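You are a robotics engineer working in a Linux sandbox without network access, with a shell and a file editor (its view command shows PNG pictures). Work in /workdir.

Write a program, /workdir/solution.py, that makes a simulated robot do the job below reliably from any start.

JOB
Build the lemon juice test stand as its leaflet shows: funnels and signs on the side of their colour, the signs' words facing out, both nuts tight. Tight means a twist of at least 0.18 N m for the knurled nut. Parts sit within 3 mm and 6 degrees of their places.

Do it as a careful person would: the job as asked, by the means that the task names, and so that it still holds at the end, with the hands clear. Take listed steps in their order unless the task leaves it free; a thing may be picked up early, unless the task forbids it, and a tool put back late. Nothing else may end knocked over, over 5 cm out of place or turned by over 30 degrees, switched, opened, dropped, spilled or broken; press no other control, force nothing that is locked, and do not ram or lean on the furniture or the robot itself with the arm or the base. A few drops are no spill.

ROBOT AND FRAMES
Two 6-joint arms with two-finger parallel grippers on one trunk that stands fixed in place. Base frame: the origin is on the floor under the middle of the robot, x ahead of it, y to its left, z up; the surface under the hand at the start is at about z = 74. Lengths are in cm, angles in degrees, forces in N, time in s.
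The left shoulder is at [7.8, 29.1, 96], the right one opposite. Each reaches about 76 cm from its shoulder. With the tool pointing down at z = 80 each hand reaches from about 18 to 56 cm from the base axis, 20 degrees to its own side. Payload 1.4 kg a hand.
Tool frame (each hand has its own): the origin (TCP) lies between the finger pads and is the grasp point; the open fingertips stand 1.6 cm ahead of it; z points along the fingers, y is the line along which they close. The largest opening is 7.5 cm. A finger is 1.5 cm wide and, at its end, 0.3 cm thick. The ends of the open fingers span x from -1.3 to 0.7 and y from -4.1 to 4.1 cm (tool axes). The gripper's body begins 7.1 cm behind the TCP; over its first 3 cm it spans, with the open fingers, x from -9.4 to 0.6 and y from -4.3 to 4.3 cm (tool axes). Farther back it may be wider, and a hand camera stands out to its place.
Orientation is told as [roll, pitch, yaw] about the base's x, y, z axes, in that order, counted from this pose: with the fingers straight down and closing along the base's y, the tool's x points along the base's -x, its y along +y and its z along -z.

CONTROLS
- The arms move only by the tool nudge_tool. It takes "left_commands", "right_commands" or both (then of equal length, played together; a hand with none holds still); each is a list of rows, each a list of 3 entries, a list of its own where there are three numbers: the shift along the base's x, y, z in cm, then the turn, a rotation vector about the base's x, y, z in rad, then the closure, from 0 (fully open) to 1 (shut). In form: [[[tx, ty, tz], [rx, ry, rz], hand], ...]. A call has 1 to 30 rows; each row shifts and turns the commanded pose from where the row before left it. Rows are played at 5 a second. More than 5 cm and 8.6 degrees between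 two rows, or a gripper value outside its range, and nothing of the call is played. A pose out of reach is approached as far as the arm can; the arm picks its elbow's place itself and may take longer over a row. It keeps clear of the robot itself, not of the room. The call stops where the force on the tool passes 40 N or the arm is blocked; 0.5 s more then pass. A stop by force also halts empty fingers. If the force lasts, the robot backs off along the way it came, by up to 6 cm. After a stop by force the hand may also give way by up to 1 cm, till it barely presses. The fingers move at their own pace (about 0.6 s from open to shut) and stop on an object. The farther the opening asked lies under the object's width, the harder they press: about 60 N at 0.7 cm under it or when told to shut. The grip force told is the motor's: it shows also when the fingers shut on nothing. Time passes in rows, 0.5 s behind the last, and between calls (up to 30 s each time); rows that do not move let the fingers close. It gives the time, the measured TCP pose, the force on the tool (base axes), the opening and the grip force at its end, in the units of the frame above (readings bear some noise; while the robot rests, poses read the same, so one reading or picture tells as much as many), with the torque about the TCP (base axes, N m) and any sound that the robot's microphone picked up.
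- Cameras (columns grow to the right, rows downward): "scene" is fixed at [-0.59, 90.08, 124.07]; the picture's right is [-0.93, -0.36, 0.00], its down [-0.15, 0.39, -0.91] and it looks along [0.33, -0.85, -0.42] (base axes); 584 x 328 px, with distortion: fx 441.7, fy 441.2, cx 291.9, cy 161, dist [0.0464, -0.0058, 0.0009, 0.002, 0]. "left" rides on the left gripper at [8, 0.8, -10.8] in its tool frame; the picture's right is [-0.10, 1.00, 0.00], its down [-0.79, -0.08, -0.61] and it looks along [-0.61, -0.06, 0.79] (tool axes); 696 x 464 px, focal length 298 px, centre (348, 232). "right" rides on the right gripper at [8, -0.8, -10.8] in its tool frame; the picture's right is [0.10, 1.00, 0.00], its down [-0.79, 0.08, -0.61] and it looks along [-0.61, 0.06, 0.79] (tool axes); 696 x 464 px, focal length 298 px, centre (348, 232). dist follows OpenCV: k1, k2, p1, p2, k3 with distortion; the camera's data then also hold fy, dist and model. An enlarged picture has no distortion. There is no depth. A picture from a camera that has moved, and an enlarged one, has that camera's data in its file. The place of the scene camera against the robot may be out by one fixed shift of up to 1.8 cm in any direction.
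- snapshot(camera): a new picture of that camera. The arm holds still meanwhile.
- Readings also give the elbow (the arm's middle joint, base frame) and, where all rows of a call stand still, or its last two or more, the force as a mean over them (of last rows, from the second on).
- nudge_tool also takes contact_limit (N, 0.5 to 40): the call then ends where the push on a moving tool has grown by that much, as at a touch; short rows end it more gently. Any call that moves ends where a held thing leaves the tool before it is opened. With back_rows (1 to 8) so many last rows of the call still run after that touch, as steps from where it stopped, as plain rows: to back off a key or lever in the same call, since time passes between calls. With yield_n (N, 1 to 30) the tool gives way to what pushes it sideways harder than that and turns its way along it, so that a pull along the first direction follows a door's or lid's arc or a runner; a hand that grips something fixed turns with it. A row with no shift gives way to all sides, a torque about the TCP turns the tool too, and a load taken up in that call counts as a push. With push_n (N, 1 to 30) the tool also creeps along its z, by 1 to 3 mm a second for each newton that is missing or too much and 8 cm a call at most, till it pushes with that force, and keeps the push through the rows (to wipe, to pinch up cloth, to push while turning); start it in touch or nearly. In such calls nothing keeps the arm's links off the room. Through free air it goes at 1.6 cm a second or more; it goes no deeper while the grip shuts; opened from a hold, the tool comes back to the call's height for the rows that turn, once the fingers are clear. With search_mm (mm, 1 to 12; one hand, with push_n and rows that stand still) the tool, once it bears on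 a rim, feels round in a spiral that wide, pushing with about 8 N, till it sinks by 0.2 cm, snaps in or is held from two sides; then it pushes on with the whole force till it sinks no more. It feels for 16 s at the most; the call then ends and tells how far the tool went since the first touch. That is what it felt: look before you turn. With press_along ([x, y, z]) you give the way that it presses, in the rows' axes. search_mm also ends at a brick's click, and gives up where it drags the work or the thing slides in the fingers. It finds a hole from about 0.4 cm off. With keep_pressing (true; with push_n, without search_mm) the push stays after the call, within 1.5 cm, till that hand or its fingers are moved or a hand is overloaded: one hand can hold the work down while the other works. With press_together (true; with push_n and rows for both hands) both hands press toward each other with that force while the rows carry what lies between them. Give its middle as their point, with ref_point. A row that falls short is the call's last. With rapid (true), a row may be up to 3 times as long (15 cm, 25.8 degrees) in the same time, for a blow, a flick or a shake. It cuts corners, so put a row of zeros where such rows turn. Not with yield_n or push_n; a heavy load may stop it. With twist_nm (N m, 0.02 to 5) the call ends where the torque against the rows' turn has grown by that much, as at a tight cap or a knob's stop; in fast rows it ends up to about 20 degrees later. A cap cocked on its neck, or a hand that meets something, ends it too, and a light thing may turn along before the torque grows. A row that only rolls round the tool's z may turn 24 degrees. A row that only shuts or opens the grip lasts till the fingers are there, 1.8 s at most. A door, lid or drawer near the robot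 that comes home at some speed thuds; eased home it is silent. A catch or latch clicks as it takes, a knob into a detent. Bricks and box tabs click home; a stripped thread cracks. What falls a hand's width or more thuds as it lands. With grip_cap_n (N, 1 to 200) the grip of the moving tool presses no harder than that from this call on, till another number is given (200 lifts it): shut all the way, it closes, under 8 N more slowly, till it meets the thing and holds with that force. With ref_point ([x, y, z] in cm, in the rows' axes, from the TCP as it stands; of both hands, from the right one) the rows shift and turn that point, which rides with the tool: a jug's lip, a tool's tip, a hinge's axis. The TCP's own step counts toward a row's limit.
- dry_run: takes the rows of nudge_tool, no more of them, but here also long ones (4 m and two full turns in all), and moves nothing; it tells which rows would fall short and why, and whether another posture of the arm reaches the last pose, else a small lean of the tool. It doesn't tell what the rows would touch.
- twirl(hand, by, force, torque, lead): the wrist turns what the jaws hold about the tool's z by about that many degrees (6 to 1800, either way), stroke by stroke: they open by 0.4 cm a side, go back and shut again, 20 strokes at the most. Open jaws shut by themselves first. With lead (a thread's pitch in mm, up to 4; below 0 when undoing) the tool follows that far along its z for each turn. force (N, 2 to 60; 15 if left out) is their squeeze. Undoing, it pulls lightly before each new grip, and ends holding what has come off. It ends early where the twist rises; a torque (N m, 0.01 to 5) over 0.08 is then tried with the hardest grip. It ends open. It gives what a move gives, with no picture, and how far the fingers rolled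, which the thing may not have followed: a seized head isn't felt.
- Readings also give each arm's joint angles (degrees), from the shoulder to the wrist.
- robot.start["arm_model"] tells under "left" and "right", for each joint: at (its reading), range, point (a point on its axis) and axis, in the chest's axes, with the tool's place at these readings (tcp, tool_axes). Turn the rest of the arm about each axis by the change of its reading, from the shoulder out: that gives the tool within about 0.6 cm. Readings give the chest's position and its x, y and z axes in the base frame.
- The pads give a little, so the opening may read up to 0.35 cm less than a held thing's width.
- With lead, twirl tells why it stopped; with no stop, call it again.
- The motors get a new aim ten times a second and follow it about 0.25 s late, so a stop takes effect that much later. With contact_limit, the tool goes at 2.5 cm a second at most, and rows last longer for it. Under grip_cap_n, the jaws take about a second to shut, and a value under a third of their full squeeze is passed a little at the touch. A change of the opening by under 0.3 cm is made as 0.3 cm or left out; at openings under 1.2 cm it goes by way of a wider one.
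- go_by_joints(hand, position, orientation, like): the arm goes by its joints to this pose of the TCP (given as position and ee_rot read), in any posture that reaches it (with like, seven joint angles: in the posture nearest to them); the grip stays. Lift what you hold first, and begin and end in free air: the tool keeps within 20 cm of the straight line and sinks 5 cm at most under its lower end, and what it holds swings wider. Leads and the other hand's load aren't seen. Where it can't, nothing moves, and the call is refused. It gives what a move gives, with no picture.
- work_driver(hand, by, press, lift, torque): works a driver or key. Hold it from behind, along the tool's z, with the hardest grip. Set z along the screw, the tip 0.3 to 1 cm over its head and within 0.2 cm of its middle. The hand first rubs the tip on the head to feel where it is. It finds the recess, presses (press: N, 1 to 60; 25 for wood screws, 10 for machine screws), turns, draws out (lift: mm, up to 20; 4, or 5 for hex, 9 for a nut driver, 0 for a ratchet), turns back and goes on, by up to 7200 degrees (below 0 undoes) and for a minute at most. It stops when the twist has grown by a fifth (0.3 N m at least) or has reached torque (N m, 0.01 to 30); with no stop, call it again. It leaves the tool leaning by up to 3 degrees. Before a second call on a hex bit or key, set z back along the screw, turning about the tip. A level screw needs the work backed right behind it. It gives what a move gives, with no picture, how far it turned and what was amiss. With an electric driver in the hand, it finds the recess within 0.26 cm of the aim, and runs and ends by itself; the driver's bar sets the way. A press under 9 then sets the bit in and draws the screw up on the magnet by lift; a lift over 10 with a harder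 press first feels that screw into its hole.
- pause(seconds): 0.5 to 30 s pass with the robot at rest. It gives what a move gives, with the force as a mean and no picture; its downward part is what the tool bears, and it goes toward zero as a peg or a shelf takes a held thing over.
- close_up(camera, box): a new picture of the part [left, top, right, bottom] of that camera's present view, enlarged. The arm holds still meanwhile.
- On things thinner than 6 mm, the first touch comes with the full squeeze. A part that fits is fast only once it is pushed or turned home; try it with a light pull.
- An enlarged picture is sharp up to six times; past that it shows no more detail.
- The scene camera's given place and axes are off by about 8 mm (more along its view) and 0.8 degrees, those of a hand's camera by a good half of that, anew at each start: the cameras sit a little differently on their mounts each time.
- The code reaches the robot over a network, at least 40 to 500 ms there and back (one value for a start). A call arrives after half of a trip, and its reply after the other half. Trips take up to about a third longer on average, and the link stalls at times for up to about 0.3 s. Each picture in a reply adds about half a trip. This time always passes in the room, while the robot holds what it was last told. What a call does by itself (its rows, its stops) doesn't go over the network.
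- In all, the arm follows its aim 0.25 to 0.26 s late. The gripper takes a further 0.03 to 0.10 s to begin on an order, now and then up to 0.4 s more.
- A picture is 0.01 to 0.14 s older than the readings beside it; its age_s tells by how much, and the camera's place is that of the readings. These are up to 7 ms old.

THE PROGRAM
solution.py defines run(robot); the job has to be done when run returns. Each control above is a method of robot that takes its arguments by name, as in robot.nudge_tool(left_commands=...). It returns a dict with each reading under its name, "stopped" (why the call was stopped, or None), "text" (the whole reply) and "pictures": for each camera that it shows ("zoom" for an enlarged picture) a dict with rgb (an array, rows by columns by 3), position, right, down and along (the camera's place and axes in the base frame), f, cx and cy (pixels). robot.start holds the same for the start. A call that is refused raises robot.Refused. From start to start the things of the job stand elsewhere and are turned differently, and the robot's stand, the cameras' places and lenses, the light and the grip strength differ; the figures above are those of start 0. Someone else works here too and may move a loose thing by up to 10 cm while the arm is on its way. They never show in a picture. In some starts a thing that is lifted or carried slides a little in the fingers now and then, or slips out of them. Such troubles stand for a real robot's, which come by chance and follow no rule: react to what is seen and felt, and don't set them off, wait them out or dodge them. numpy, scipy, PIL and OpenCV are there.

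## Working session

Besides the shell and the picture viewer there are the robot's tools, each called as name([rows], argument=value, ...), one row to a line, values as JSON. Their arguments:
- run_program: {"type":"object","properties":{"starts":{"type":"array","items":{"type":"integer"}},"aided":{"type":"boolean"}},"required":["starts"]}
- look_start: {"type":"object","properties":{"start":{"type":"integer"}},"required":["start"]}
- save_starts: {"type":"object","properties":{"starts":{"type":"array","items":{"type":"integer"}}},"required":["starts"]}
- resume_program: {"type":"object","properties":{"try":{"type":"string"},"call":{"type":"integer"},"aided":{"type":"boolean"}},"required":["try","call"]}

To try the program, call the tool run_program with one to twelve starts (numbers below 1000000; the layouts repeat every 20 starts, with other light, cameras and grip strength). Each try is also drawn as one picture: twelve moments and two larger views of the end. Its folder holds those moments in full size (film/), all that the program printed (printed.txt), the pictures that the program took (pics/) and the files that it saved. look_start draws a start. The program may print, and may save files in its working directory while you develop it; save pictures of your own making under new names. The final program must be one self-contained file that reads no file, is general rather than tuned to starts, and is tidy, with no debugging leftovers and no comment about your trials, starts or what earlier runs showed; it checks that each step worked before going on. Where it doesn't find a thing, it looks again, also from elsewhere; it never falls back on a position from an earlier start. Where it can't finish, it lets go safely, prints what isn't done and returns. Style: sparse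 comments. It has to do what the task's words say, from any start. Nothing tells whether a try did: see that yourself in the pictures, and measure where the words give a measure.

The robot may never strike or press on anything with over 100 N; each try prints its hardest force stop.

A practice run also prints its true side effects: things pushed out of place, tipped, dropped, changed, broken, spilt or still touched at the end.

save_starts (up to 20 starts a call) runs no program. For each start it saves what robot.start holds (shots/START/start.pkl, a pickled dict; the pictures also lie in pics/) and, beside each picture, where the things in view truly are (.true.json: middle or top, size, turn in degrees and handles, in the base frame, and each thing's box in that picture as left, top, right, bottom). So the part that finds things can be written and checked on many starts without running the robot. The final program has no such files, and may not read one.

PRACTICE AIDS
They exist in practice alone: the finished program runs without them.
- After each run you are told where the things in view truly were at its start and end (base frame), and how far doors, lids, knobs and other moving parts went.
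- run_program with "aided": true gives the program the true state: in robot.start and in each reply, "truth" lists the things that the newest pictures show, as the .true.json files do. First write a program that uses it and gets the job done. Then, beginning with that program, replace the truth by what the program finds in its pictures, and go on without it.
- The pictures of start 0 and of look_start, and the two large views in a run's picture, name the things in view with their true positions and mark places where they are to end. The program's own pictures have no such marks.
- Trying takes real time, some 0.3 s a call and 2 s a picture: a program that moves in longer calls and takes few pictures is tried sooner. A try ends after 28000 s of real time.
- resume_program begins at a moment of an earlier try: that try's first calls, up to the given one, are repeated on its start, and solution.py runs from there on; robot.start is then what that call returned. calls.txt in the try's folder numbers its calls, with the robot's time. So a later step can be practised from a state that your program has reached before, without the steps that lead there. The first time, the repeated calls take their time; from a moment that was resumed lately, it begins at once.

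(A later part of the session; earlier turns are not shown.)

```bash
cd /workdir && cat src/j_hands.py
```

```text
# ---------------------------------------------------------------- taking and placing

GRIP_FORCE = dict(sign=25, glass=14, post=30, bridge=30, nut=25, funnel=30, sieve=25, cone=20)
# How far a part is inside what takes it.
DEPTH = dict(sign=1.0, glass=0.7, post=1.6, bridge=2.2, nut=0.4, funnel=2.4, sieve=1.0, cone=2.8)
# How far off a part's heading may be thought, where it shows little.
DOUBT = dict(sieve=25, cone=9)
# For each try at a seat: how far to aim beyond it, as the camera looks, and how far to swing the part's ends.
ASIDE = ((0.05, 0), (0.03, 0), (0.15, 0), (0.03, 0), (-0.09, 0), (0.03, 0.1), (0.03, -0.1), (0.25, 0), (-0.19, 0))


def in_the_way(room, *parts):
    held = [s for arm in room.arms if arm.load and arm.load[0] not in parts for s in arm.load[0].solids(arm.tool @ arm.load[1])]
    return room.solids(parts) + held


def fit_resting(room, part, views, sideways=0.3, turning=1.5, guess=None, vertical=0.12):
    shape, guess = part.shape, part.shape.levelled(part.pose if guess is None else guess)
    angles = np.array([0.4, 0.4, turning])
    if lean_of(guess) > 1:
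        levers = [norm(np.delete(apply(inv(shape.middle), shape.corners), axis, 1)).max() for axis in (X, Y, Z)]
        angles = np.maximum(np.minimum(np.degrees(sideways / np.array(levers)), 10), [0, 0, turning])
    spread = spread_in(guess @ shape.middle, guess, np.r_[0, 0, 0, angles * [1, 1, shape.period > 0]])
    spread[:3, :3] = np.diag([sideways, sideways, vertical])
    fit = Fit(shape, guess, spread, views, in_the_way(room, part))
    say('    see', part.name, round(fit.match, 2), round(fit.weakest, 2), fit.count, step_to(guess, fit.pose)) #dev
    return fit


def fit_held(room, arm, views, looseness=1.0):
    """Updates how the part lies in the hand, trying also whether it has slid."""
    part, held = arm.load
    tool, others = arm.tool, in_the_way(room, part)

    def fit_within(*sigmas):
        return Fit(part.shape, tool @ held, spread_in(tool, tool @ held, np.array(sigmas)), views, others)

    fit = fit_within(*looseness * np.array([0.12, 0.04, 0.12, 0.8, 1.5, 0.8]))
    for sigmas in ((0.5, 0.08, 0.6, 1.5, 4.5, 1.5), (0.7, 0.12, 0.9, 3, 14, 3)):
        slid = fit_within(*sigmas)
        if slid.worth > fit.worth + 0.12 * fit.good:
            fit = slid
            fit.slid = True #dev
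        if fit.good:
            arm.load = part, inv(tool) @ fit.pose
            break
    say('    held', part.name, round(fit.match, 2), round(fit.weakest, 2), fit.count, step_to(held, inv(tool) @ fit.pose), 'SLID' * hasattr(fit, 'slid')) #dev
    return fit


def look_at_held(room, arm, looseness=1.0):
    return fit_held(room, arm, [room.look(arm, corners_of(arm.load[0], arm.tool @ arm.load[1]))], looseness)


def close_on(arm, part, grasp, pose):
    held = inv(arm.tool) @ pose
    arm.grip(0, GRIP_FORCE[part.kind])
    say('    width', arm.width) #dev
    if not max(grasp.width - 0.6, 0.4 * grasp.width) < arm.width < grasp.width + 0.4:
        arm.grip(grasp.opening)
        arm.line(arm.tool @ shift(z=-BACK_OFF))
        raise Trouble(f"the fingers missed the {part.name}")
    arm.load, arm.grasp = (part, shift(y=-(held @ grasp.pose)[1, 3]) @ held), grasp


def look_round(room, part, place, closely=False):
    """Pictures of a place from three sides, keeping clear of all that may lie about it."""
    arm = min(room.arms, key=lambda arm: (bool(arm.load), -arm.side * place[Y]))
    column = drum((13, 0), (13, max(corners_of(part)[:, 2].max() - TABLE, 5)))
    views, fixtures = [], room.fixtures
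    room.fixtures = fixtures + [(column, standing(*part.pose[:2, 3]))]
    try:
        room.park(arm.mate)
        q = room.viewpoints(arm, place, (24, 50) if closely else (32, 58), 4000, partner=True)
        eyes = (arm.tool_at(q) @ arm.mount)[:, :3, 3]
        sight = place - eyes
        slope = np.degrees(np.arcsin(-sight[:, 2] / norm(sight)))
        cost = np.abs(slope - 60) + norm(sight) + 60 * ~Eye(shift(*place)).sees(eyes, room.solids([part]))
        for bearing in np.array([-45, 0, 45]) * arm.side:
            turned_off = np.abs(np.degrees(np.arctan2(sight[:, 1], sight[:, 0])) - bearing)
            for k in np.argsort(cost + turned_off)[:3]:
                with contextlib.suppress(Trouble):
                    room.travel(arm, q[k])
                    size = norm(part.shape.body - part.shape.middle[:3, 3]).max() + 2.5
                    views.append(room.look(arm, place + size * np.vstack([np.eye(3), -np.eye(3)]) if closely else None))
                    break
            cost = cost + 40 * (norm(eyes - eyes[k]) < 8) if len(q) else cost
    finally:
        room.fixtures = fixtures
    return views


def likeliest(room, part, views, guesses):
    """The best score, for colour, edges and firm rest, that the part gets at a guess or anywhere else, and the pose."""
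    shape, votes = part.shape, colour_votes(room, part, views)

    def rated(guess, least_colour=-1.0):
        fit = fit_resting(room, part, views, 0.4, DOUBT.get(part.kind, 2), guess, 0.3)
        colour, skin = max(votes(apply(fit.pose, shape.body)).mean(), least_colour), apply(fit.pose, shape.skin)
        low = skin[:, 2].min() - TABLE
        afloat = max(-low, min(low, *(solid.gap(T, skin, 3).min() for solid, T in room.solids([part]))))
        score = 0.5 * colour + fit.worth * min(1, fit.count / 60) - 0.3 * np.clip(afloat - 0.35, 0, 1)
        say('      like', round(colour, 2), round(afloat, 2), round(score, 2), (fit.pose @ shape.middle)[:3, 3], round(lean_of(fit.pose))) #dev
        return score, shape.levelled(fit.pose)

    found = [rated(T, 0.3) for T in guesses]
    for count, rests in ((3, [standing(0, 0)]), (12, [laid_down(shape, T) for T in any_attitudes(100)]), (8, None)):
        found += [rated(T) for T in tumbled(votes, shape, room.table, count, rests)]
    for _ in range(2):
        pose = max(found, key=lambda option: option[0])[1]
        variants = [pose, overturned(shape, pose), laid_down(shape, pose), laid_down(shape, overturned(shape, pose))]
        found += [rated(spun(votes, shape, T) if part.kind == "funnel" else T) for T in variants]
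    return max(found, key=lambda option: option[0] + 0.05 * (lean_of(option[1]) < 1))


def find_again(room, part, *guesses):
    """Seeks a part, however it may lie: round its last place, then all over the table. Gives the wide views of it."""
    front, _, right, left = room.table
    last, guesses = np.r_[(part.pose @ part.shape.middle)[:2, 3], TABLE + 3], [part.pose, *guesses]
    elsewhere, found = grid((front + 12, front + 40), np.linspace(right + 20, left - 20, 3), [TABLE + 3]), []
    for place in [last, *sorted(elsewhere, key=lambda place: norm(place - last))]:
        views = look_round(room, part, place)
        score, pose = likeliest(room, part, views, guesses) if views else (0, None)
        if score > 0.6:
            close = look_round(room, part, (pose @ part.shape.middle)[:3, 3], closely=True) or views
            score, pose = likeliest(room, part, close, [pose])
            found.append((score, pose, views, close))
            say('    found again', part.name, round(score, 2), (pose @ part.shape.middle)[:3, 3], round(lean_of(pose))); truth(part.kind) #dev
            if score > 0.95:
                break
    score, pose, views, close = max(found, key=lambda option: option[0], default=(0, None, None, None))
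    if score < 0.75:
        raise Lost(f"the {part.name} is not to be found")
    if norm(step_to(part.pose, pose)) > 10 or lean_of(pose) > 6:
        part.keyed = part.kind not in ("sign", "cone")
    if part.kind == "sign" and not part.keyed:
        pose, part.keyed = read_sign(room, max(close, key=lambda view: abs(apply(inv(pose), view.eye)[Y])), pose)
    part.pose = part.shape.levelled(overturned(part.shape, pose) if part.kind == "bridge" and lean_of(pose) > 90 else pose)
    return views


def pick(room, arm, part, grasp):
    """Takes the part and lifts it, unless a closer look calls for another plan."""
    room.park(arm.mate)
    arm.opening = grasp.opening
    room.travel(arm, arm.joints(part.pose @ grasp.pose @ shift(z=-BACK_OFF)))
    view = room.look(arm, np.vstack([corners_of(part, shift(d, d) @ part.pose) for d in (-0.7, 0.7)]))
    fit = fit_resting(room, part, [view], 0.4, 3 if part.keyed and part.kind == "cone" else DOUBT.get(part.kind, 3))
    if not fit.good:
        raise Astray(f"the {part.name} is not where it was")
    pose = fit.pose
    if part.kind == "sign":
        pose, read = read_sign(room, view, pose)
        part.keyed |= read
    change = step_to(part.pose, pose)
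    part.pose = part.shape.levelled(pose)
    if norm(change[3:]) > (6 if lean_of(part.pose) < 1 else 15) or norm(change[:3]) > 1.2:
        return
    tool = part.pose @ grasp.pose
    arm.follow(np.vstack([arm.straight(A, B) for A, B in ((arm.tool, tool @ shift(z=-3)), (tool @ shift(z=-3), tool))]), 1.0)
    say('    came', step_to(arm.tool, tool)) #dev
    arm.settle(tool)
    if np.ptp(corners_of(part)[:, 2]) < 0.9:
        arm.sink(arm.tool[2, 3] - tool[2, 3] + 0.4, np.eye(4))
        say('    touched', step_to(arm.tool, tool)) #dev
    close_on(arm, part, grasp, part.pose)
    look_at_held(room, arm)
    arm.line(shift(z=lift_for(part)) @ arm.tool)
    look_at_held(room, arm, 0.6)


def hand_over(room, part, taker, grasp, pose):
    giver = taker.mate
    room.park(taker)
    room.travel(giver, giver.joints(pose @ inv(giver.load[1])))
    look_at_held(room, giver, 0.7)
    pose, taker.opening = giver.tool @ giver.load[1], grasp.opening
    room.travel(taker, taker.joints(pose @ grasp.pose @ shift(z=-STAND_OFF)))
    try:
        for back, doubt in ((3.5, 0.5), (1.5, 0.15), (0, 0.1)):
            view = room.look(taker, np.vstack([corners_of(part, shift(d, d, d) @ pose) for d in (-doubt, doubt)]))
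            view.hands = hand_solids(taker.tool, taker.width) + hand_solids(pose @ inv(giver.load[1]), giver.width)
            fit = Fit(part.shape, pose, doubt * np.array([1, 1, 1, 4, 4, 4]), [view])
            say('    offered', round(fit.match, 2), round(fit.weakest, 2), fit.count, step_to(pose, fit.pose)) #dev
            if fit.match < 0.47 and back > 1:
                raise Trouble(f"the {part.name} can't be made out in the other hand")
            pose = fit.pose if fit.match > 0.47 else pose
            taker.line(pose @ grasp.pose @ shift(z=-back), 0.8)
            say('    came', step_to(taker.tool, pose @ grasp.pose @ shift(z=-back))) #dev
        close_on(taker, part, grasp, pose)
    except Trouble:
        taker.line(pose @ grasp.pose @ shift(z=-STAND_OFF))
        raise
    giver.load = None
    giver.grip(giver.grasp.opening)
    giver.line(giver.tool @ shift(z=-STAND_OFF))
    look_at_held(room, taker, 1.5)


def show_to_mate(room, arm):
    """Shows the other hand what the part's outline leaves open: a cone's square socket, or a sign's words."""
    (part, held), viewer = arm.load, arm.mate
    found = meeting(room, part, arm, Grasp(inv(held), arm.grasp.opening, arm.grasp.width), PEEKS[part.kind])
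    if not found:
        raise Trouble(f"the {part.name} can't be brought into view")
    pose, peek = found
    part.setbacks += [(arm, pose @ inv(held)), (viewer, pose @ peek.pose)]
    room.park(viewer)
    room.travel(arm, arm.joints(pose @ inv(held)))
    look_at_held(room, arm, 0.7)
    pose = arm.tool @ arm.load[1]
    room.travel(viewer, viewer.joints(pose @ peek.pose))
    view = room.look(viewer, np.vstack([corners_of(part, shift(d, d, d) @ pose) for d in (-1, 1)]))
    pose = Fit(part.shape, pose, [0.6, 0.6, 0.6, 2, 2, 2], [view]).pose
    if part.kind == "sign":
        proper, part.keyed = read_sign(room, view, pose)
    else:
        options = pose @ turn(Z, [0, 30, 60])
        matches = [Fit(SHAPES["socket"], T, [0.04] * 3 + [1.5] * 3, [view], search=False).match for T in options]
        say('    socket', np.array(matches)) #dev
        proper, part.keyed = options[np.argmax(matches)], max(matches) > sorted(matches)[1] + 0.2
    arm.load = part, arm.load[1] @ inv(pose) @ proper


def let_go(room, arm, goal):
    part, held = arm.load
    arm.relax()
    part.pose, arm.load = upright(arm.tool @ held), None
    arm.grip(arm.grasp.opening)
    arm.line(arm.tool @ shift(z=-BACK_OFF))
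    settled = shift(z=goal[2, 3] - part.pose[2, 3]) @ part.pose
    view = room.look(arm, np.vstack([corners_of(part), corners_of(part, settled)]))
    fit = max((fit_resting(room, part, [view], guess=T) for T in (settled, part.pose)), key=lambda fit: fit.worth)
    if not fit.good:
        raise Astray(f"the {part.name} has not stayed where it was put")
    part.pose = read_sign(room, view, fit.pose)[0] if part.kind == "sign" else fit.pose


def fit_support(room, support, views, shape=None, apart=(), looseness=1.0):
    guess = upright(support.pose) if looseness >= 1 else support.pose
    fit = Fit(shape or support.shape, guess, np.array([0.25, 0.25, 0.2, 0.6, 0.6, 0.7]) * looseness, views,
              in_the_way(room, support, *apart))
    say('    base', support.name, round(fit.match, 2), round(fit.weakest, 2), fit.count, step_to(support.pose, fit.pose)) #dev
    if fit.good:
        support.pose = fit.pose
    return fit


def aim(room, arm, seat, yaw, looseness=0.3):
    """Looks at the held part and its seat together; gives the pose that the part is to have."""
    part, held = arm.load
    if part.kind == "bridge":
        posts = [seat.below("post", s) for s in (-1, 1)]
        views = [room.look(arm)] + [room.look(arm, apply(post.pose, ring(3, POST_TOP))) for post in posts]
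        fit_held(room, arm, views, looseness)
        fit = fit_support(room, seat.support, views, SHAPES["frame"], posts, max(looseness, 0.4))
    else:
        views = [room.look(arm)] if seat.support.kind in ("slab", "bridge") else []
        views.append(room.look(arm, np.vstack([corners_of(part, arm.tool @ held), corners_of(part, seat.pose())])))
        fit_held(room, arm, views[-1:], looseness)
        fit = fit_support(room, seat.support, views, looseness=max(looseness, 0.4))
    if looseness > 1 and not fit.good:
        raise Amiss(f"the {seat.support.name} can't be made out")
    return seat.pose() @ turn(Z, yaw)


def insert(room, arm, seat, goal):
    """Lowers the held part into its seat; after a miss it aims anew, and later a little aside."""
    part = arm.load[0]
    depth, yaw = DEPTH[part.kind], yaw_of(inv(seat.pose()) @ goal)
    radius, entered = part.shape.radius if part.shape.period else 0.1, min(0.4, depth / 2)

    def tool_for(height):
        return shift(z=height) @ goal @ inv(arm.load[1])

    def height():
        return (arm.tool @ arm.load[1])[2, 3] - goal[2, 3]

    def askew():
        return step_to(arm.tool @ arm.load[1], goal)[5] * bool(part.shape.period)

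    def press_home():
        arm.line(moved(arm.tool @ arm.load[1], [0, 0, -height() - 0.2, 0, 0, askew()]) @ inv(arm.load[1]), 0.6, free=False)
        say('    down', step_to(goal, arm.tool @ arm.load[1])) #dev
        if height() > 0.15:
            arm.wiggle(3, arm.load[1])

    room.park(arm.mate)
    room.travel(arm, arm.joints(tool_for(depth + 1.4)))
    beyond = 0.0
    for attempt, (ahead, twist) in enumerate(ASIDE):
        if attempt % 3 == 0:
            arm.line(tool_for(depth + 1.4), 0.6, free=False)
            goal = aim(room, arm, seat, yaw, 1.5)
        arm.line(tool_for(depth + 0.35), 0.8, free=not attempt)
        say('    came', step_to(goal, arm.tool @ arm.load[1])) #dev
        arm.trim(shift(z=depth) @ goal, arm.load[1], 0.07, 3, radius)
        goal = aim(room, arm, seat, yaw)
        sight = goal[:3, 3] + [0, 0, depth] - (arm.tool @ arm.mount)[:3, 3]
        sight /= norm(sight[:2])
        target = moved(goal, [*(ahead + beyond) * sight[:2], depth - 0.05, 0, 0, np.degrees(twist / max(radius, 2))])
        arm.trim(target, arm.load[1], radius=radius)
        if height() > depth + 0.6:
            arm.sink(height() - depth - 0.25, arm.load[1])
            arm.trim(target, arm.load[1], tries=4, radius=radius)
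        arm.sink(height() - depth + 0.6, arm.load[1])
        say('    probe', depth, step_to(goal, arm.tool @ arm.load[1])) #dev
        if height() > depth - entered:
            arm.wiggle(2.5, arm.load[1])
            say('    wiggle', step_to(goal, arm.tool @ arm.load[1])) #dev
        if height() < depth - entered:
            press_home()
        goal = aim(room, arm, seat, yaw)
        say('    seen', step_to(goal, arm.tool @ arm.load[1]), round(beyond, 2)) #dev
        truth(part.kind) #dev
        if height() < (0.8 if part.kind == "post" else min(0.3, depth / 2.5)):
            if part.kind in ("funnel", "sieve") and abs(askew()) > 2:
                press_home()
            return
        # A part that stands on the rim has a known height, which tells how far along the line of sight it is.
        if abs(height() - depth) < 0.25:
            beyond = float(np.clip(0.8 * (height() - depth) / min(sight[Z], -0.3), -0.25, 0.35))
        arm.line(shift(z=depth + 0.8 - height()) @ arm.tool, 0.5, free=False)
    raise Amiss(f"the {part.name} does not go in")


def set_down(room, arm, pose):
    room.park(arm.mate)
    room.travel(arm, arm.joints(shift(z=2.5) @ pose @ inv(arm.load[1])))
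    look_at_held(room, arm, 0.7)
    arm.line(shift(z=0.3) @ pose @ inv(arm.load[1]), 0.7)
    arm.line(shift(z=-0.3) @ pose @ inv(arm.load[1]), 0.5, free=False)
    say('    set', step_to(pose, arm.tool @ arm.load[1])) #dev
    let_go(room, arm, pose)


# ---------------------------------------------------------------- the nuts

PITCH, THREAD, NUT_OPENING, TIGHTENING = 0.1, 0.6, 5.4, 0.35


def widest_sweep(room, seat):
    """The arm, the hold and the headings with which a nut can be turned farthest at a stroke."""
    headings, place, options = np.arange(-140, 141, 10.0), seat.pose()[:3, 3], []
    for arm, tilt, bend in itertools.product(room.arms, range(0, 50, 7), (41, 48, 55)):
        hold = pinch(0, 0, 0.55, 1.0, 0, tilt)
        able = np.ones(len(headings), bool)
        for height in (3.0, -THREAD):
            q = arm.joints(standing(*place + [0, 0, height], headings) @ hold)
            able &= leeway(q) > 4
        able &= q[:, 2] > bend + 5
        able[able] = room.clearance(arm, q[able], NUT_OPENING, without=[seat.part]) > 1 if able.any() else False
        labels, count = ndimage.label(able)
        for run in (headings[labels == k + 1] for k in range(count)):
            span = min(np.ptp(run), 180)
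            options.append((span - 1.5 * tilt + 3 * bend, arm, hold, run.mean() + span / 2, span))
    options = [option for option in options if option[4] >= 30]
    if not options:
        raise NoWay("the nut is out of reach")
    return max(options, key=lambda option: option[0])[1:]


def swing(arm, nut, hold, start, end, speed, press=0.0, **options):
    """Swings the hand round the nut's axis; gives the heading reached and the reply."""
    headings = np.linspace(start, end, int(abs(end - start) / 4) + 2)
    heights = nut.pose[2, 3] + np.minimum(headings - start, 0) * PITCH / 360
    path = arm.timed(arm.joints(standing(*nut.pose[:2, 3], heights, headings) @ hold)[1:], speed)
    push = np.array([arm.bracing(np.array([0, 0, -press]), np.eye(4), q) for q in path])
    reply = arm.send(arm.with_lead(path) + push, **options)
    return end + wrap(yaw_of(arm.tool @ inv(hold)) - end), reply


def screw_on(room, seat):
    """Runs a nut down its stud stroke by stroke, then tightens it."""
    nut = seat.part
    arm, hold, start, span = widest_sweep(room, seat)

    def gap():
        views = [room.look(arm), room.look(arm, corners_of(nut))]
        fit_support(room, seat.support, views)
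        fit = fit_resting(room, nut, views[1:])
        if not fit.good or norm(step_to(seat.pose(), fit.pose)[:2]) > 0.7:
            raise Trouble("the nut is not on its stud")
        nut.pose = upright(fit.pose)
        truth('nut') #dev
        return step_to(seat.pose(), nut.pose)[Z] + THREAD

    def come():
        arm.opening = NUT_OPENING
        room.travel(arm, arm.joints(standing(*nut.pose[:3, 3] + [0, 0, 3], start) @ hold))
        gap()
        arm.line(standing(*nut.pose[:3, 3], start) @ hold)

    def grip(force):
        for _ in range(3):
            tool = standing(*nut.pose[:3, 3], start) @ hold
            say('   off', step_to(arm.tool, tool), arm.q[2].round()) #dev
            if norm(step_to(arm.tool, tool)[:3]) > 0.3:
                arm.settle(tool)
            arm.grip(0, force)
            if abs(arm.width - 2.4) < 0.3:
                return
            say('   MISSED', arm.width) #dev
            arm.grip(NUT_OPENING)
            arm.line(shift(z=3) @ arm.tool)
            come()
        raise Trouble("the fingers miss the nut")

    def stroke(left):
        """Turns the nut and swings back; tells if it met a stop."""
        force, speed = (28, 3) if left < 0.15 else (15, 5)
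        grip(force)
        heading, reply = swing(arm, nut, hold, start, start - span, speed, 1.5 * (left > THREAD - 0.15), twist_nm=0.2)
        torque = reply[arm.name + "_torque"][Z]
        stopped = bool(reply["stopped"]) or torque > np.median(idling) + 0.2
        if not stopped:
            idling.append(torque)
        say('   stroke', round(start - heading), arm.width, reply[arm.name + '_torque']) #dev
        arm.relax()
        arm.grip(NUT_OPENING)
        nut.pose = shift(z=(heading - start) * PITCH / 360) @ nut.pose
        swing(arm, nut, hold, heading, start, 5)
        return stopped

    def tighten():
        """Turns in short steps till the wrist reads enough more than it did while the nut ran free, and one step on."""
        grip(60)
        heading, torque = start, 0
        while torque < TIGHTENING and heading > start - span + 11:
            _, reply = swing(arm, nut, hold, heading, heading - 6, 1.5)
            heading -= 6
            torque = reply[arm.name + "_torque"][Z] - np.median(idling)
            say('   tighten', start - heading, round(torque, 2), arm.width); truth('nut') #dev
        swing(arm, nut, hold, heading, heading - 6, 1.5)
        arm.relax()
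        arm.grip(NUT_OPENING)
        return torque >= TIGHTENING

    idling = [0.1]
    room.park(arm.mate)
    come()
    for count in range(int(360 * 10 / span)):
        if count % 3 == 0:
            # Over many strokes the robot's command drifts from the one kept here.
            arm.reset()
            left = gap()
            say('   gap', left) #dev
        if stroke(left - count % 3 * span * PITCH / 360) and gap() < 0.15:
            if tighten():
                arm.line(shift(z=3) @ arm.tool)
                return
            swing(arm, nut, hold, yaw_of(arm.tool @ inv(hold)), start, 5)
    raise Trouble("the nut does not get tight")
```

```bash
cd /workdir && awk '/CHECKPOINT|ck_|sieve1/{n=NR} {a[NR]=$0} END{print n}' runs/050_start135/say.txt; grep -n "sieve \[\|TROUBLE\|found again\|result\|REOPEN" runs/050_start135/say.txt | tail -20; echo; grep -n "sieve \[\|TROUBLE\|found again\|result\|REOPEN" runs/050_start153/say.txt | tail -14; cat dev/p6.py
```

```text
647
187:    result [  0.14   0.    -0.18  -0.2   -0.01 -89.97] True
213:    result [ 0.25  0.05 -0.02  0.1  -0.06  0.08] True
237:    result [   0.01   -0.24   -0.01   -0.23    0.05 -179.75] True
261:    result [-0.13 -0.09 -0.   -0.02 -0.27 74.86] True
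445:    result [ -0.19   0.06   0.08   0.77   0.77 120.37] True
569:    result [ 0.25 -0.07 -0.22 -0.05 -0.51 -0.3 ] True
607:    result [ 0.11  0.07 -0.17  0.05 -0.12 -0.39] True
609:1782.0 933 sieve [('pick', 'right', 42, [ 48.05, -25.11])), ('seat', 'right', 42, [60.35, -5.31]))]
611:1787.1 935 sieve [('pick', 'right', 7, [ 47.93, -25.1 ])), ('table', 'right', 7, [ 43.5, -18.5])), ('pick', 'right', 49, [ 43.5, -18.5])), ('seat', 'right', 49, [60.35, -5.31]))]
618:1799.3 943 sieve [('table', 'right', 7, [ 43.5, -18.5])), ('pick', 'right', 49, [ 43.5, -18.5])), ('seat', 'right', 49, [60.35, -5.31]))]
623:1810.7 951 sieve [('pick', 'right', 49, [ 43.37, -18.5 ])), ('seat', 'right', 49, [60.35, -5.31]))]
630:1825.4 960 sieve [('seat', 'right', 49, [60.35, -5.31]))]
646:    result [ 0.01  0.14  0.03  0.1  -0.19 90.83] True
648:1853.2 979 sieve [('pick', 'right', 7, [ 46.34, -39.27])), ('table', 'right', 7, [37.5, -6.5])), ('pick', 'left', 42, [37.5, -6.5])), ('seat', 'left', 42, [59.83,  5.19]))]
655:1866.3 987 sieve [('table', 'right', 8, [37.5, -6.5])), ('pick', 'left', 42, [37.5, -6.5])), ('seat', 'left', 42, [59.83,  5.19]))]
660:1879.9 995 sieve [('pick', 'left', 42, [37.37, -6.65])), ('seat', 'left', 42, [59.83,  5.19]))]
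669:    DROP sieve [37.31 -6.72 76.58]
670:    TROUBLE the sieve has slipped out
803:    found again sieve 1.3 [37.09 -6.54 75.12] 179
815:    TURN sieve [-1.4   0.18 -7.93] 0.8

790:    result [ 0.17  0.07 -0.02 -0.05  0.5   0.76] True
814:    result [ 0.23  0.07  0.1  -0.02 -0.22 -3.66] True
816:2180.6 1066 sieve [('pick', 'right', 14, [ 51.96, -25.01])), ('table', 'right', 14, [47., -1.])), ('pick', 'left', 49, [47., -1.])), ('seat', 'left', 49, [62.08,  8.39]))]
818:2185.4 1068 sieve [('pick', 'right', 14, [ 52.19, -24.93])), ('table', 'right', 14, [45.5, -1. ])), ('pick', 'left', 49, [45.5, -1. ])), ('seat', 'left', 49, [62.08,  8.39]))]
827:2201.9 1079 sieve [('table', 'right', 14, [45.5, -1. ])), ('pick', 'left', 49, [45.5, -1. ])), ('seat', 'left', 49, [62.08,  8.39]))]
832:2216.4 1087 sieve [('pick', 'left', 49, [45.49, -0.98])), ('seat', 'left', 49, [62.08,  8.39]))]
840:2237.7 1097 sieve [('seat', 'left', 49, [62.08,  8.39]))]
855:    result [ 0.07  0.05 -0.03 -0.34 -0.13  0.62] True
857:2260.6 1112 sieve [('pick', 'right', 49, [ 52.12, -43.51])), ('seat', 'right', 49, [63.08, -1.96]))]
859:2271.4 1115 sieve [('pick', 'right', 49, [ 52.35, -43.64])), ('seat', 'right', 49, [63.08, -1.96]))]
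867:2286.9 1125 sieve [('seat', 'right', 49, [63.08, -1.96]))]
882:    TROUBLE the sieve has not stayed where it was put
1015:    found again sieve 1.24 [63.16 -1.92 90.94] 172
1027:    TURN sieve [ 0.33 -2.64 -0.21] 0.6
exec(open('/workdir/dev/lab.py').read())
say=lambda *a:None
room=ck(rundir(*sys.argv[1].split(':')),int(sys.argv[2]));seat=next_seat(room)
for p in room.parts: p.shape=SHAPES[p.kind]
T=seat.pose();p=min([p for p in room.parts if (p.kind,p.colour)==(seat.kind,seat.colour) and not p.done],key=lambda p:norm(p.pose[:2,3]-T[:2,3]))
print(room.table,[(q.name,q.pose[:2,3].round().tolist(),round(yaw_of(q.pose))) for q in room.parts])
P=Planner(room,p,turned(T,p.shape.period));c0=P.cost.copy()
names=['table']+[q.name for q in room.parts if q is not p for s in q.solids()]+['fix']*len(room.fixtures)+['wall']*2+['body']*4
for n in range(min(3,len(P.poses))):
    for a in (0,1):
        P.holds_up('x',n,a,0)
        for g in np.flatnonzero(np.isfinite(c0[n,a]))[:14]:
            G=P.grasps[g];arm=room.arms[a]
            q=np.array([arm.joints(shift(z=l)@P.poses[n]@G.pose@shift(z=-b)) for l,b in [(0,0)]+P.moves])
            C,R=room.balls(arm,q,G.opening);gg=room.gaps(arm,q,G.opening,without=[p])
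            k=np.unravel_index(gg.argmin(),gg.shape);S=room.solids([p])+room.fixtures+room.walls+BODY
            b=(S[k[1]-1][0].distance(apply(inv(S[k[1]-1][1]),C[k[0]]))-R).argmin() if k[1] else (C[k[0],:,2]-R).argmin()
            print(n,arm.name,g,round(180-lean_of(G.pose)),round(c0[n,a,g],1),round(P.cost[n,a,g],1),gg.min().round(2),int(k[0]),names[k[1]],b)
print(len(free_poses(room,p)))
try: print([(h,a.name,P.grasps.index(g)) for h,a,g,_ in P.steps()])
except Trouble as e: print(e)
```

```bash
cd /workdir && sed -n 657,675p runs/050_start135/say.txt; echo ...; sed -n 855,884p runs/050_start153/say.txt; ls runs/050_start135/ | tail -20;  ls runs/050_start153/ | tail -20; sed -n 1120,1150p runs/050_start153/calls.txt | cut -c1-150
```

```text
    set [-0.14 -0.18  0.13 -0.33  0.25 -0.07]
    see sieve 0.78 0.65 152 [-0.    0.02  0.01  0.29  0.38 -0.37]
    see sieve 0.78 0.65 152 [-0.    0.02 -0.05  0.28  0.39 -0.36]
1879.9 995 sieve [('pick', 'left', 42, [37.37, -6.65])), ('seat', 'left', 42, [59.83,  5.19]))]
    see sieve 0.78 0.72 152 [-0.06 -0.09  0.15 -0.96  0.35  0.15]
    came [-0.11  0.1  -0.2   0.16  0.12 -0.09]
     trim 1 [-0.03  0.11 -0.19  0.09 -0.12 -0.01]
    sank [ 0.02  0.04  0.   -0.   -0.32  0.01]
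    width 1.25
    held sieve 0.83 0.77 118 [-0.03 -0.01 -0.06  0.54 -0.88 -0.62] 
   STOP 1004 stopped in row 7 (left hand): the held thing left the tool; the commanded pose is now the measured one
   RESET []
    DROP sieve [37.31 -6.72 76.58]
    TROUBLE the sieve has slipped out
    see sieve 0.34 0.29 484 [-0.71  0.21 -1.14  0.19  0.11  2.24]
      like 0.93 1.43 0.65 [36.61 -6.52 76.94] 0
    see sieve 0.71 0.58 485 [-0.16  0.07  0.13 -0.02  0.16  3.85]
      like 1.0 0.14 1.49 [37.21 -6.57 75.65] 0
    see sieve 0.71 0.58 485 [-0.16  0.07  0.12 -0.02  0.16  3.84]
...
    result [ 0.07  0.05 -0.03 -0.34 -0.13  0.62] True
CK 1111 sieve1 2260.6 1523 165
2260.6 1112 sieve [('pick', 'right', 49, [ 52.12, -43.51])), ('seat', 'right', 49, [63.08, -1.96]))]
    see sieve 0.72 0.64 148 [  0.23  -0.13  -0.17  -0.18   0.1  -29.07]
2271.4 1115 sieve [('pick', 'right', 49, [ 52.35, -43.64])), ('seat', 'right', 49, [63.08, -1.96]))]
    see sieve 0.77 0.73 152 [ 0.07 -0.01  0.04 -0.48  0.11  0.26]
    came [-0.12 -0.15 -0.11  0.23  0.24 -0.23]
     trim 1 [-0.09  0.07 -0.19  0.92  0.16  0.52]
    sank [-0.01  0.06  0.02  0.89 -0.04  0.55]
    width 1.25
    held sieve 0.83 0.76 121 [ 0.02 -0.04 -0.05  0.22 -0.17 -0.17] 
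    held sieve 0.75 0.61 121 [ 0.   -0.   -0.    0.    0.   -0.03] 
2286.9 1125 sieve [('seat', 'right', 49, [63.08, -1.96]))]
    held sieve 0.78 0.61 121 [ 0.   -0.01  0.01  0.15  0.03  0.01] 
    base blue funnel 0.83 0.36 115 [-0.17 -0.11 -0.13 -0.01  0.3  -0.68]
    came [-0.24  0.01  1.1  -0.4   0.5   0.06]
     trim 2 [-0.02  0.01 -0.29  0.42  0.32  0.39]
    held sieve 0.8 0.67 121 [ 0.   -0.   -0.01  0.04 -0.02 -0.04] 
    base blue funnel 0.87 0.83 70 [-0.05  0.06  0.04 -0.01 -0.    0.  ]
     trim 3 [-0.02 -0.03 -0.51  0.35  0.39 -0.04]
    probe 1.0 [ 0.08  0.03  0.17 -0.88  0.57  0.01]
    down [ 0.08  0.07  0.26 -0.87  0.58  0.04]
    held sieve 0.82 0.79 121 [-0.   -0.    0.    0.02  0.   -0.03] 
    base blue funnel 0.47 0.38 35 [ 0.05  0.15  0.17 -0.28  0.09  0.  ]
    seen [ 0.04 -0.08 -0.03 -0.9   0.6   0.01] 0.0
    see sieve 0.29 0.19 139 [ 0.02 -0.2   0.01 -0.12 -0.11  0.61]
    see sieve 0.28 0.13 152 [-0.05 -0.19 -0.15  0.06 -0.35  0.15]
    TROUBLE the sieve has not stayed where it was put
    see sieve 0.46 0.38 329 [-0.17 -0.25 -0.52 -0.04 -0.51  1.73]
      like 0.3 -0.66 0.78 [62.97 -1.99 91.55] 1
p942.png
p944.png
p950.png
p952.png
p957.png
p959.png
p962.png
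p967.png
p974.png
p978.png
p980.png
p984.png
p986.png
p988.png
p994.png
p997.png
pics
printed.txt
say.txt
solution.py
p874.png
p89.png
p896.png
p897.png
p9.png
p90.png
p917.png
p918.png
p938.png
p939.png
p94.png
p95.png
p961.png
p962.png
p985.png
p986.png
pics
printed.txt
say.txt
solution.py
1120 2281.9 s nudge_tool
1121 2284.3 s nudge_tool
1122 2284.5 s close_up
1123 2286.9 s nudge_tool
1124 2287.1 s close_up
1125 2294.2 s nudge_tool
1126 2296.1 s nudge_tool
1127 2298.0 s nudge_tool
1128 2298.2 s close_up
1129 2301.5 s nudge_tool
1130 2302.3 s nudge_tool
1131 2303.6 s nudge_tool
1132 2304.9 s nudge_tool
1133 2306.2 s nudge_tool
1134 2306.4 s close_up
1135 2307.9 s nudge_tool
1136 2309.2 s nudge_tool
1137 2310.4 s nudge_tool
1138 2311.9 s nudge_tool
1139 2313.6 s nudge_tool
1140 2315.3 s nudge_tool
1141 2317.6 s nudge_tool
1142 2317.8 s close_up
1143 2319.3 s nudge_tool
1144 2320.4 s nudge_tool
1145 2323.1 s nudge_tool
1146 2323.2 s close_up
1147 2326.0 s nudge_tool
1148 2331.2 s nudge_tool
1149 2331.4 s snapshot
1150 2336.7 s nudge_tool
```

```bash
cd /workdir && cat src/c_shapes.py; cat show.py
```

```text
# ---------------------------------------------------------------- shapes of the parts and of the hand

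def edge(a, b, n, inset=0.1):
    """Edge samples: rows of a point and the direction of the edge there."""
    a, b = np.array(a, float), np.array(b, float)
    inset = min(inset, 0.5 / norm(b - a))
    points = a + np.linspace(inset, 1 - inset, n)[:, None] * (b - a)
    return np.hstack([points, np.tile((b - a) / norm(b - a), (n, 1))])


def frame(hx, hy, z, counts, x=0.0, y=0.0):
    c = [(x - hx, y - hy, z), (x + hx, y - hy, z), (x + hx, y + hy, z), (x - hx, y + hy, z)]
    return np.vstack([edge(c[i], c[(i + 1) % 4], counts[i % 2]) for i in range(4)])


def uprights(hx, hy, z0, z1, n, x=0.0, y=0.0):
    return np.vstack([edge((x + i * hx, y + j * hy, z0), (x + i * hx, y + j * hy, z1), n)
                      for i in (-1, 1) for j in (-1, 1)])


def circle(r, z, n, x=0.0, y=0.0):
    return np.hstack([ring(r, z, n, x, y), ring(1, 0, n)[:, [1, 0, 2]] * [-1, 1, 0]])


def creases(corners, spacing):
    """Edge samples of a convex body, each followed by the normals of the two faces that meet there."""
    hull, found = ConvexHull(corners), []
    for i, k in np.ndindex(hull.neighbors.shape):
        normals = hull.equations[[i, hull.neighbors[i, k]], :3]
        if i < hull.neighbors[i, k] and normals[0] @ normals[1] < 0.999:
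            a, b = corners[np.delete(hull.simplices[i], k)]
            found += [np.r_[row, normals.ravel()] for row in edge(a, b, int(norm(b - a) / spacing))]
    return np.array(found)


def grid(xs, ys, zs):
    return np.array(list(itertools.product(xs, ys, zs)), float)


class Shape:
    """A part with its origin in the middle of its foot; it looks the same after a turn by period (0: any turn).

    spots show its colour. Flanks (round walls, as r0, z0, r1, z1) and creases count only where they bound its outline."""

    def __init__(self, solids, edges, spots, flanks=(), period=0, creases=np.zeros((0, 12))):
        self.solids, self.edges, self.spots = solids, np.vstack([np.zeros((0, 6)), *edges]), spots
        self.flanks, self.period, self.creases = flanks, period, creases
        corners = np.vstack([s.corners for s in solids])
        self.height, self.radius = corners[:, 2].max(), norm(corners[:, :2]).max()
        self.skin = np.vstack([s.skin(1.3) for s in solids])
        self.corners, self.middle = corners, shift(z=self.height / 2)
        inner = np.vstack([p + 0.3 * (s.middle - p) / np.maximum(norm(s.middle - p), 0.3)[:, None]
                           for s in solids for p in [s.skin(1.3)]])
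        self.body = np.random.default_rng(0).permutation(inner)[:60]

    def levelled(self, T):
        return upright(T) if lean_of(T) < min(6, 28 / self.radius) else T

    def outline(self, eye):
        facing = np.einsum("nij,nj->ni", self.creases[:, 6:].reshape(-1, 2, 3), eye - self.creases[:, :3])
        found = [self.edges, self.creases[facing.prod(1) < 0, :6]]
        for r0, z0, r1, z1 in self.flanks:
            c = (r0 + (r1 - r0) / (z1 - z0) * (eye[2] - z0)) / max(norm(eye[:2]), 1e-6)
            if abs(c) < 0.95:
                for a in np.arctan2(eye[1], eye[0]) + np.arccos(c) * np.array([1, -1]):
                    u = np.array([np.cos(a), np.sin(a)])
                    found.append(edge([*r0 * u, z0], [*r1 * u, z1], int(2.5 * np.hypot(z1 - z0, r1 - r0)) + 1))
        return np.vstack(found)


SLAB_TOP, SLOT_X, SLOT_Y, SOCKET_X, RING_X, ROW_Y = 2.2, 10.8, -4.2, 12.5, 5.2, 1.0
POST_WOOD, POST_TOP, BRIDGE_TOP, FUNNEL_TOP, NUT_TOP = 11.8, 14.0, 1.2, 5.4, 1.6
CONE_RIB = [(2.4, 0), (2.4, 0.9), (2.4, 1.85), (2.32, 2.43), (2.14, 3.04), (1.86, 3.65), (1.48, 4.25), (0.98, 4.86), (0.36, 5.32)]


def on_leaflet(y, up):
    return 0.5 * up, y, 0.4 + 0.866 * up


def make_shapes():
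    both = (-1, 1)
    slab = Shape(
        [block((-14.8, 14.8), (-6, 6), (0, SLAB_TOP))],
        [frame(14.8, 6, SLAB_TOP, (36, 14))]
        + [frame(2.86, 0.26, SLAB_TOP, (9, 1), s * SLOT_X, SLOT_Y) for s in both]
        + [frame(0.945, 0.945, SLAB_TOP, (4, 4), s * SOCKET_X, ROW_Y) for s in both]
        + [circle(r, SLAB_TOP, 28, s * RING_X, ROW_Y) for s in both for r in (2.675, 2.13)],
        grid((-13.8, -9.5, -1.5, 1.5, 9.5, 13.8), (-5.3, -2, 4.8), [SLAB_TOP]), period=360)
    bridge = Shape(
        [block((-14.2, 14.2), (-2.8, 2.8), (0, BRIDGE_TOP))],
        [frame(14.19, 2.79, z, (40, 12)) for z in (0, BRIDGE_TOP)]
        + [circle(r, z, n, s * x, 0) for z in (0, BRIDGE_TOP) for s in both for r, x, n in ((1.89, RING_X, 32), (0.355, SOCKET_X, 12))],
        grid((-13.5, -11, -8.5, -2, 0, 2, 8.5, 11, 13.5), (-2.1, 0, 2.1), [BRIDGE_TOP]), period=180)
    plate = np.vstack([grid((-2.8, 2.8), (-0.2, 0.2), (0.12, 4.6)), grid((-2.68, 2.68), (-0.08, 0.08), [0])])
    sign = Shape(
        [Solid(plate)], [], np.vstack([grid((-2.4, -1.2, 0, 1.2, 2.4), [0], (1.5, 4.3)), grid((-2.5, 2.5), [0], (2.4, 3.4))]),
        period=360, creases=creases(plate, 0.19))
    post = Shape(
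        [block((-0.9, 0.9), (-0.9, 0.9), (0, POST_WOOD)), drum((0.3, POST_WOOD), (0.3, 13.85), (0.2, POST_TOP))],
        [uprights(0.895, 0.895, 0.1, POST_WOOD, 16), frame(0.895, 0.895, POST_WOOD, (4, 4)), frame(0.9, 0.9, 0.1, (5, 5)),
         circle(0.2, POST_TOP + 0.02, 8)],
        grid([0], [0], np.linspace(3.5, 11, 10)), [(0.293, POST_WOOD, 0.293, 13.85)], 90)
    glass = Shape(
        [drum((1.87, 0), (2.2, 7.6))],
        [circle(2.2, 7.6, 40), circle(1.95, 7.6, 30), circle(1.87, 0, 36)]
        + [circle(1.87 + 0.043 * z, z, 12) for z in (1.6, 2.64, 3.68, 4.72)],
        np.vstack([ring(1.2, z, 5) for z in (1.2, 3, 5, 6.8)]), [(1.87, 0, 2.2, 7.6)])
    nut = Shape(
        [drum((0.9, 0), (0.9, 0.4)), drum((1.22, 0.4), (1.22, NUT_TOP))],
        [circle(1.21, NUT_TOP, 36), circle(0.341, NUT_TOP, 20), circle(1.24, 0.39, 36), circle(0.341, 0, 20), circle(0.91, 0, 26)],
        np.vstack([ring(0.8, NUT_TOP, 8), ring(0.6, 0.5, 4)]), [(1.24, 0.4, 1.24, NUT_TOP)])
    funnel = Shape(
        [drum((1.83, 0), (1.83, 2.34)), drum((1.83, 2.34), (4.25, 4.19), (4.25, FUNNEL_TOP)),
         block((-0.7, 0.7), (-6.1, -4.1), (4.34, 5.33))],
        [circle(4.25, FUNNEL_TOP, 56), circle(3.935, FUNNEL_TOP, 40), circle(4.25, 4.19, 40), circle(1.83, 0, 32),
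         frame(0.697, 0.95, 5.33, (4, 6), 0, -5.15), frame(0.697, 0.95, 4.34, (4, 6), 0, -5.15),
         uprights(0.697, 0, 4.34, 5.33, 2, 0, -6.1)],
        ring(3.4, 5.0, 14), [(1.83, 0, 1.83, 2.34), (1.83, 2.34, 4.25, 4.19)], 360)
    sieve = Shape(
        [drum((3.4, 0), (3.8, 1)), drum((4.3, 1.0), (4.3, 1.3)), block((-0.66, 0.66), (-0.66, 0.66), (1, 3.0))],
        [circle(4.3, 1.3, 56), circle(3.54, 1.3, 40), circle(4.3, 1.0, 30), frame(0.503, 0.503, 3.2, (4, 4)),
         frame(0.664, 0.664, 3.0, (3, 3)), uprights(0.664, 0.664, 1.3, 3.0, 6)],
        np.vstack([ring(3.9, 1.3, 12), ring(1.8, 0.5, 6)]), period=90)
    ribs = np.stack([ring(r, z, 12) for r, z in CONE_RIB], 1)
    socket = Shape([block((-2, 2), (-2, 2), (0, 1))], [frame(0.69, 0.69, 0, (8, 8))], None)
    cone = Shape(
        [Solid(np.vstack([*ribs, ring(2.4, 0, 24)]))],
        [circle(2.395, 0, 72)] + [edge(a, b, 2 if a[2] < 3 else 1, 0.25) for rib in ribs for a, b in zip(rib, rib[1:])],
        np.vstack([ring(1.6, 1, 6), ring(1.3, 3, 6), ring(0.3, 4.6, 2)]), period=90)
    rack = Shape(
        [block((-8.5, 8.5), (-5, 5), (0, 2.4))], [frame(8.5, 5, 2.4, (20, 12)), frame(8.5, 5, 0, (20, 12))],
        grid([0], [0], [2.4]), period=360)
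    board = [on_leaflet(y, up) for y, up in ((-21, 0), (21, 0), (21, 29.7), (-21, 29.7))]
    leaflet = Shape(
        [Solid(board + [(x, y, 0) for x in (0, 17) for y in (-21, 21)])],
        [edge(board[i - 1], board[i], 30, 0.03) for i in range(4)], None, period=360)
    return dict(leaflet=leaflet, slab=slab, bridge=bridge, sign=sign, post=post, glass=glass, nut=nut,
                funnel=funnel, sieve=sieve, cone=cone, socket=socket, rack=rack)


def joined(*placed):
    """One shape out of several, given as (kind, offset)."""
    solids = [Solid(s.corners + offset) for kind, offset in placed for s in SHAPES[kind].solids]
    edges = [SHAPES[kind].edges + np.pad(offset, (0, 3)) for kind, offset in placed]
    folds = np.vstack([SHAPES[kind].creases + np.pad(offset, (0, 9)) for kind, offset in placed])
    return Shape(solids, edges, None, period=360, creases=folds)


SHAPES = make_shapes()
SHAPES["frame"] = joined(("slab", np.zeros(3)), *(("post", np.array([s * SOCKET_X, ROW_Y, SLAB_TOP - 1.6])) for s in (-1, 1)))


def finger_back(z):
    return -0.67 - 0.95 * (1.6 - z)


def finger_thickness(z):
    return np.interp(z, (-5.8, -2.4, -1, 1.6), (3.0, 1.25, 0.65, 0.25))


def finger_solid(z0, z1, s):
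    return Solid([(x, s * y, z) for z in (z0, z1) for x in (finger_back(z), 0.6) for y in (0, finger_thickness(z))])


FINGERS = {s: [finger_solid(1.6, -1, s), finger_solid(-1, -7.1, s)] for s in (-1, 1)}
PALM = block((-9.4, 1.15), (-4.6, 4.6), (-10.2, -6.65))
WRIST = block((-9, -1), (-3.4, 3.4), (-22, -10.2))
CAMERA = Solid(np.vstack([grid((7, 10.2), (-2.4, 2.4), (-13.2, -10)), grid([-1], (-1.6, 1.6), (-13.6, -11.4))]))


def hand_solids(T, opening):
    return [(PALM, T), (WRIST, T)] + [(f, T @ shift(y=s * opening / 2)) for s in (-1, 1) for f in FINGERS[s]]


def finger_edges(opening):
    """The outline of both fingertips as the hand's own camera sees it."""
    found = []
    for s in (-1, 1):
        y = s * (opening / 2 + 0.12)
        found += [edge((finger_back(1.6), y, 1.6), (finger_back(-2), y, -2), 14),
                  edge((finger_back(1.6), y, 1.6), (0.6, y, 1.6), 6, 0.2),
                  edge((0.6, y, 1.6), (0.6, y + s * 0.25, 1.6), 4, 0.35),
                  edge((0.6, y + s * 0.25, 1.6), (0.6, y + s * 0.6, -1), 12)]
    return np.vstack(found)


def hand_balls(side, opening):
    """Balls (x, y, z, radius, 1 for the fingers' ends) that fill the hand and its camera."""
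    balls = []
    for z in (1.5, 0.7, -0.2, -1.2, -2.4, -3.8, -5.6):
        half = finger_thickness(z) / 2
        for x in np.linspace(0.6 - half, finger_back(z) + half, 2 if z > 1 else 3 if z > -2 else 4):
            balls += [(x, s * (opening / 2 + half), z, half, z > -2) for s in (-1, 1)]
    balls += [(x, y, -8.6, 1.7, 0) for x in (-8, -5.6, -3.2, -0.8) for y in (-3.1, 0, 3.1)]
    balls += [(-4.4, 0, z, 3.6, 0) for z in (-11.5, -14.5, -17.5)] + [(-8, 0, -11, 2, 0)]
    balls += [(8.6, 0.8 * side, -11.6, 1.8, 0)] + [(x, 0.6 * side, -12.3, 1.0, 0) for x in (6.6, 4.6, 2.6, 0.6)]
    return np.array(balls)


class Part:
    def __init__(self, kind, pose, colour=None):
        self.kind, self.pose, self.colour = kind, pose, colour or kind
        self.shape = SHAPES[kind]
        self.name = f"{colour} {kind}" if colour else kind
        self.done, self.keyed = False, kind != "cone"
        self.setbacks, self.margin = [], 0.85

    def solids(self, pose=None):
        return [(s, self.pose if pose is None else pose) for s in self.shape.solids]


def corners_of(part, pose=None):
    return apply(part.pose if pose is None else pose, part.shape.corners)


exec(open('/workdir/dev/lab.py').read())
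a=sys.argv[1].split(':');d=rundir(*a);calls=[int(c) for c in sys.argv[2:]]
show(d,calls,cols=min(len(calls),2 if len(calls)<=4 else 3),w=900 if len(calls)<=4 else 620)
```

```bash
cd /workdir && python3 show.py 50:153 1141 1145 1148 1150 2>&1 | tail -3; ls runs/050_start153/p11[4-6]*.png; cp v/a.png v/b.png; ls runs/050_start135/p10*.png
```

```text
    h=int(w*464/696);s=min(w/im.shape[1],h/im.shape[0]);im=cv2.resize(im,None,fx=s,fy=s,interpolation=cv2.INTER_AREA if s<1 else cv2.INTER_CUBIC)
                             ^^^^^^^^
AttributeError: 'NoneType' object has no attribute 'shape'
runs/050_start153/p1142.png
runs/050_start153/p1146.png
runs/050_start153/p1149.png
runs/050_start153/p1151.png
runs/050_start153/p1153.png
runs/050_start153/p1155.png
runs/050_start153/p1157.png
runs/050_start153/p1159.png
runs/050_start153/p116.png
runs/050_start135/p1003.png
runs/050_start135/p101.png
runs/050_start135/p1010.png
runs/050_start135/p1012.png
runs/050_start135/p1014.png
runs/050_start135/p1016.png
runs/050_start135/p1018.png
runs/050_start135/p102.png
runs/050_start135/p1020.png
runs/050_start135/p106.png
runs/050_start135/p108.png
```

```bash
cd /workdir && python3 - <<'E'
import cv2,numpy as np
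fs=['runs/050_start153/p%d.png'%c for c in (1134,1142,1146,1157)]+['runs/050_start135/p%d.png'%c for c in (1003,1018)]
ims=[]
for f in fs:
    im=cv2.imread(f);s=min(620/im.shape[1],420/im.shape[0]);im=cv2.resize(im,None,fx=s,fy=s,interpolation=cv2.INTER_AREA)
    c=np.zeros((420,620,3),np.uint8);c[:im.shape[0],:im.shape[1]]=im;ims.append(c)
cv2.imwrite('v/a.png',np.vstack([np.hstack(ims[:3]),np.hstack(ims[3:])]))
E
```

```text
(no output)
```

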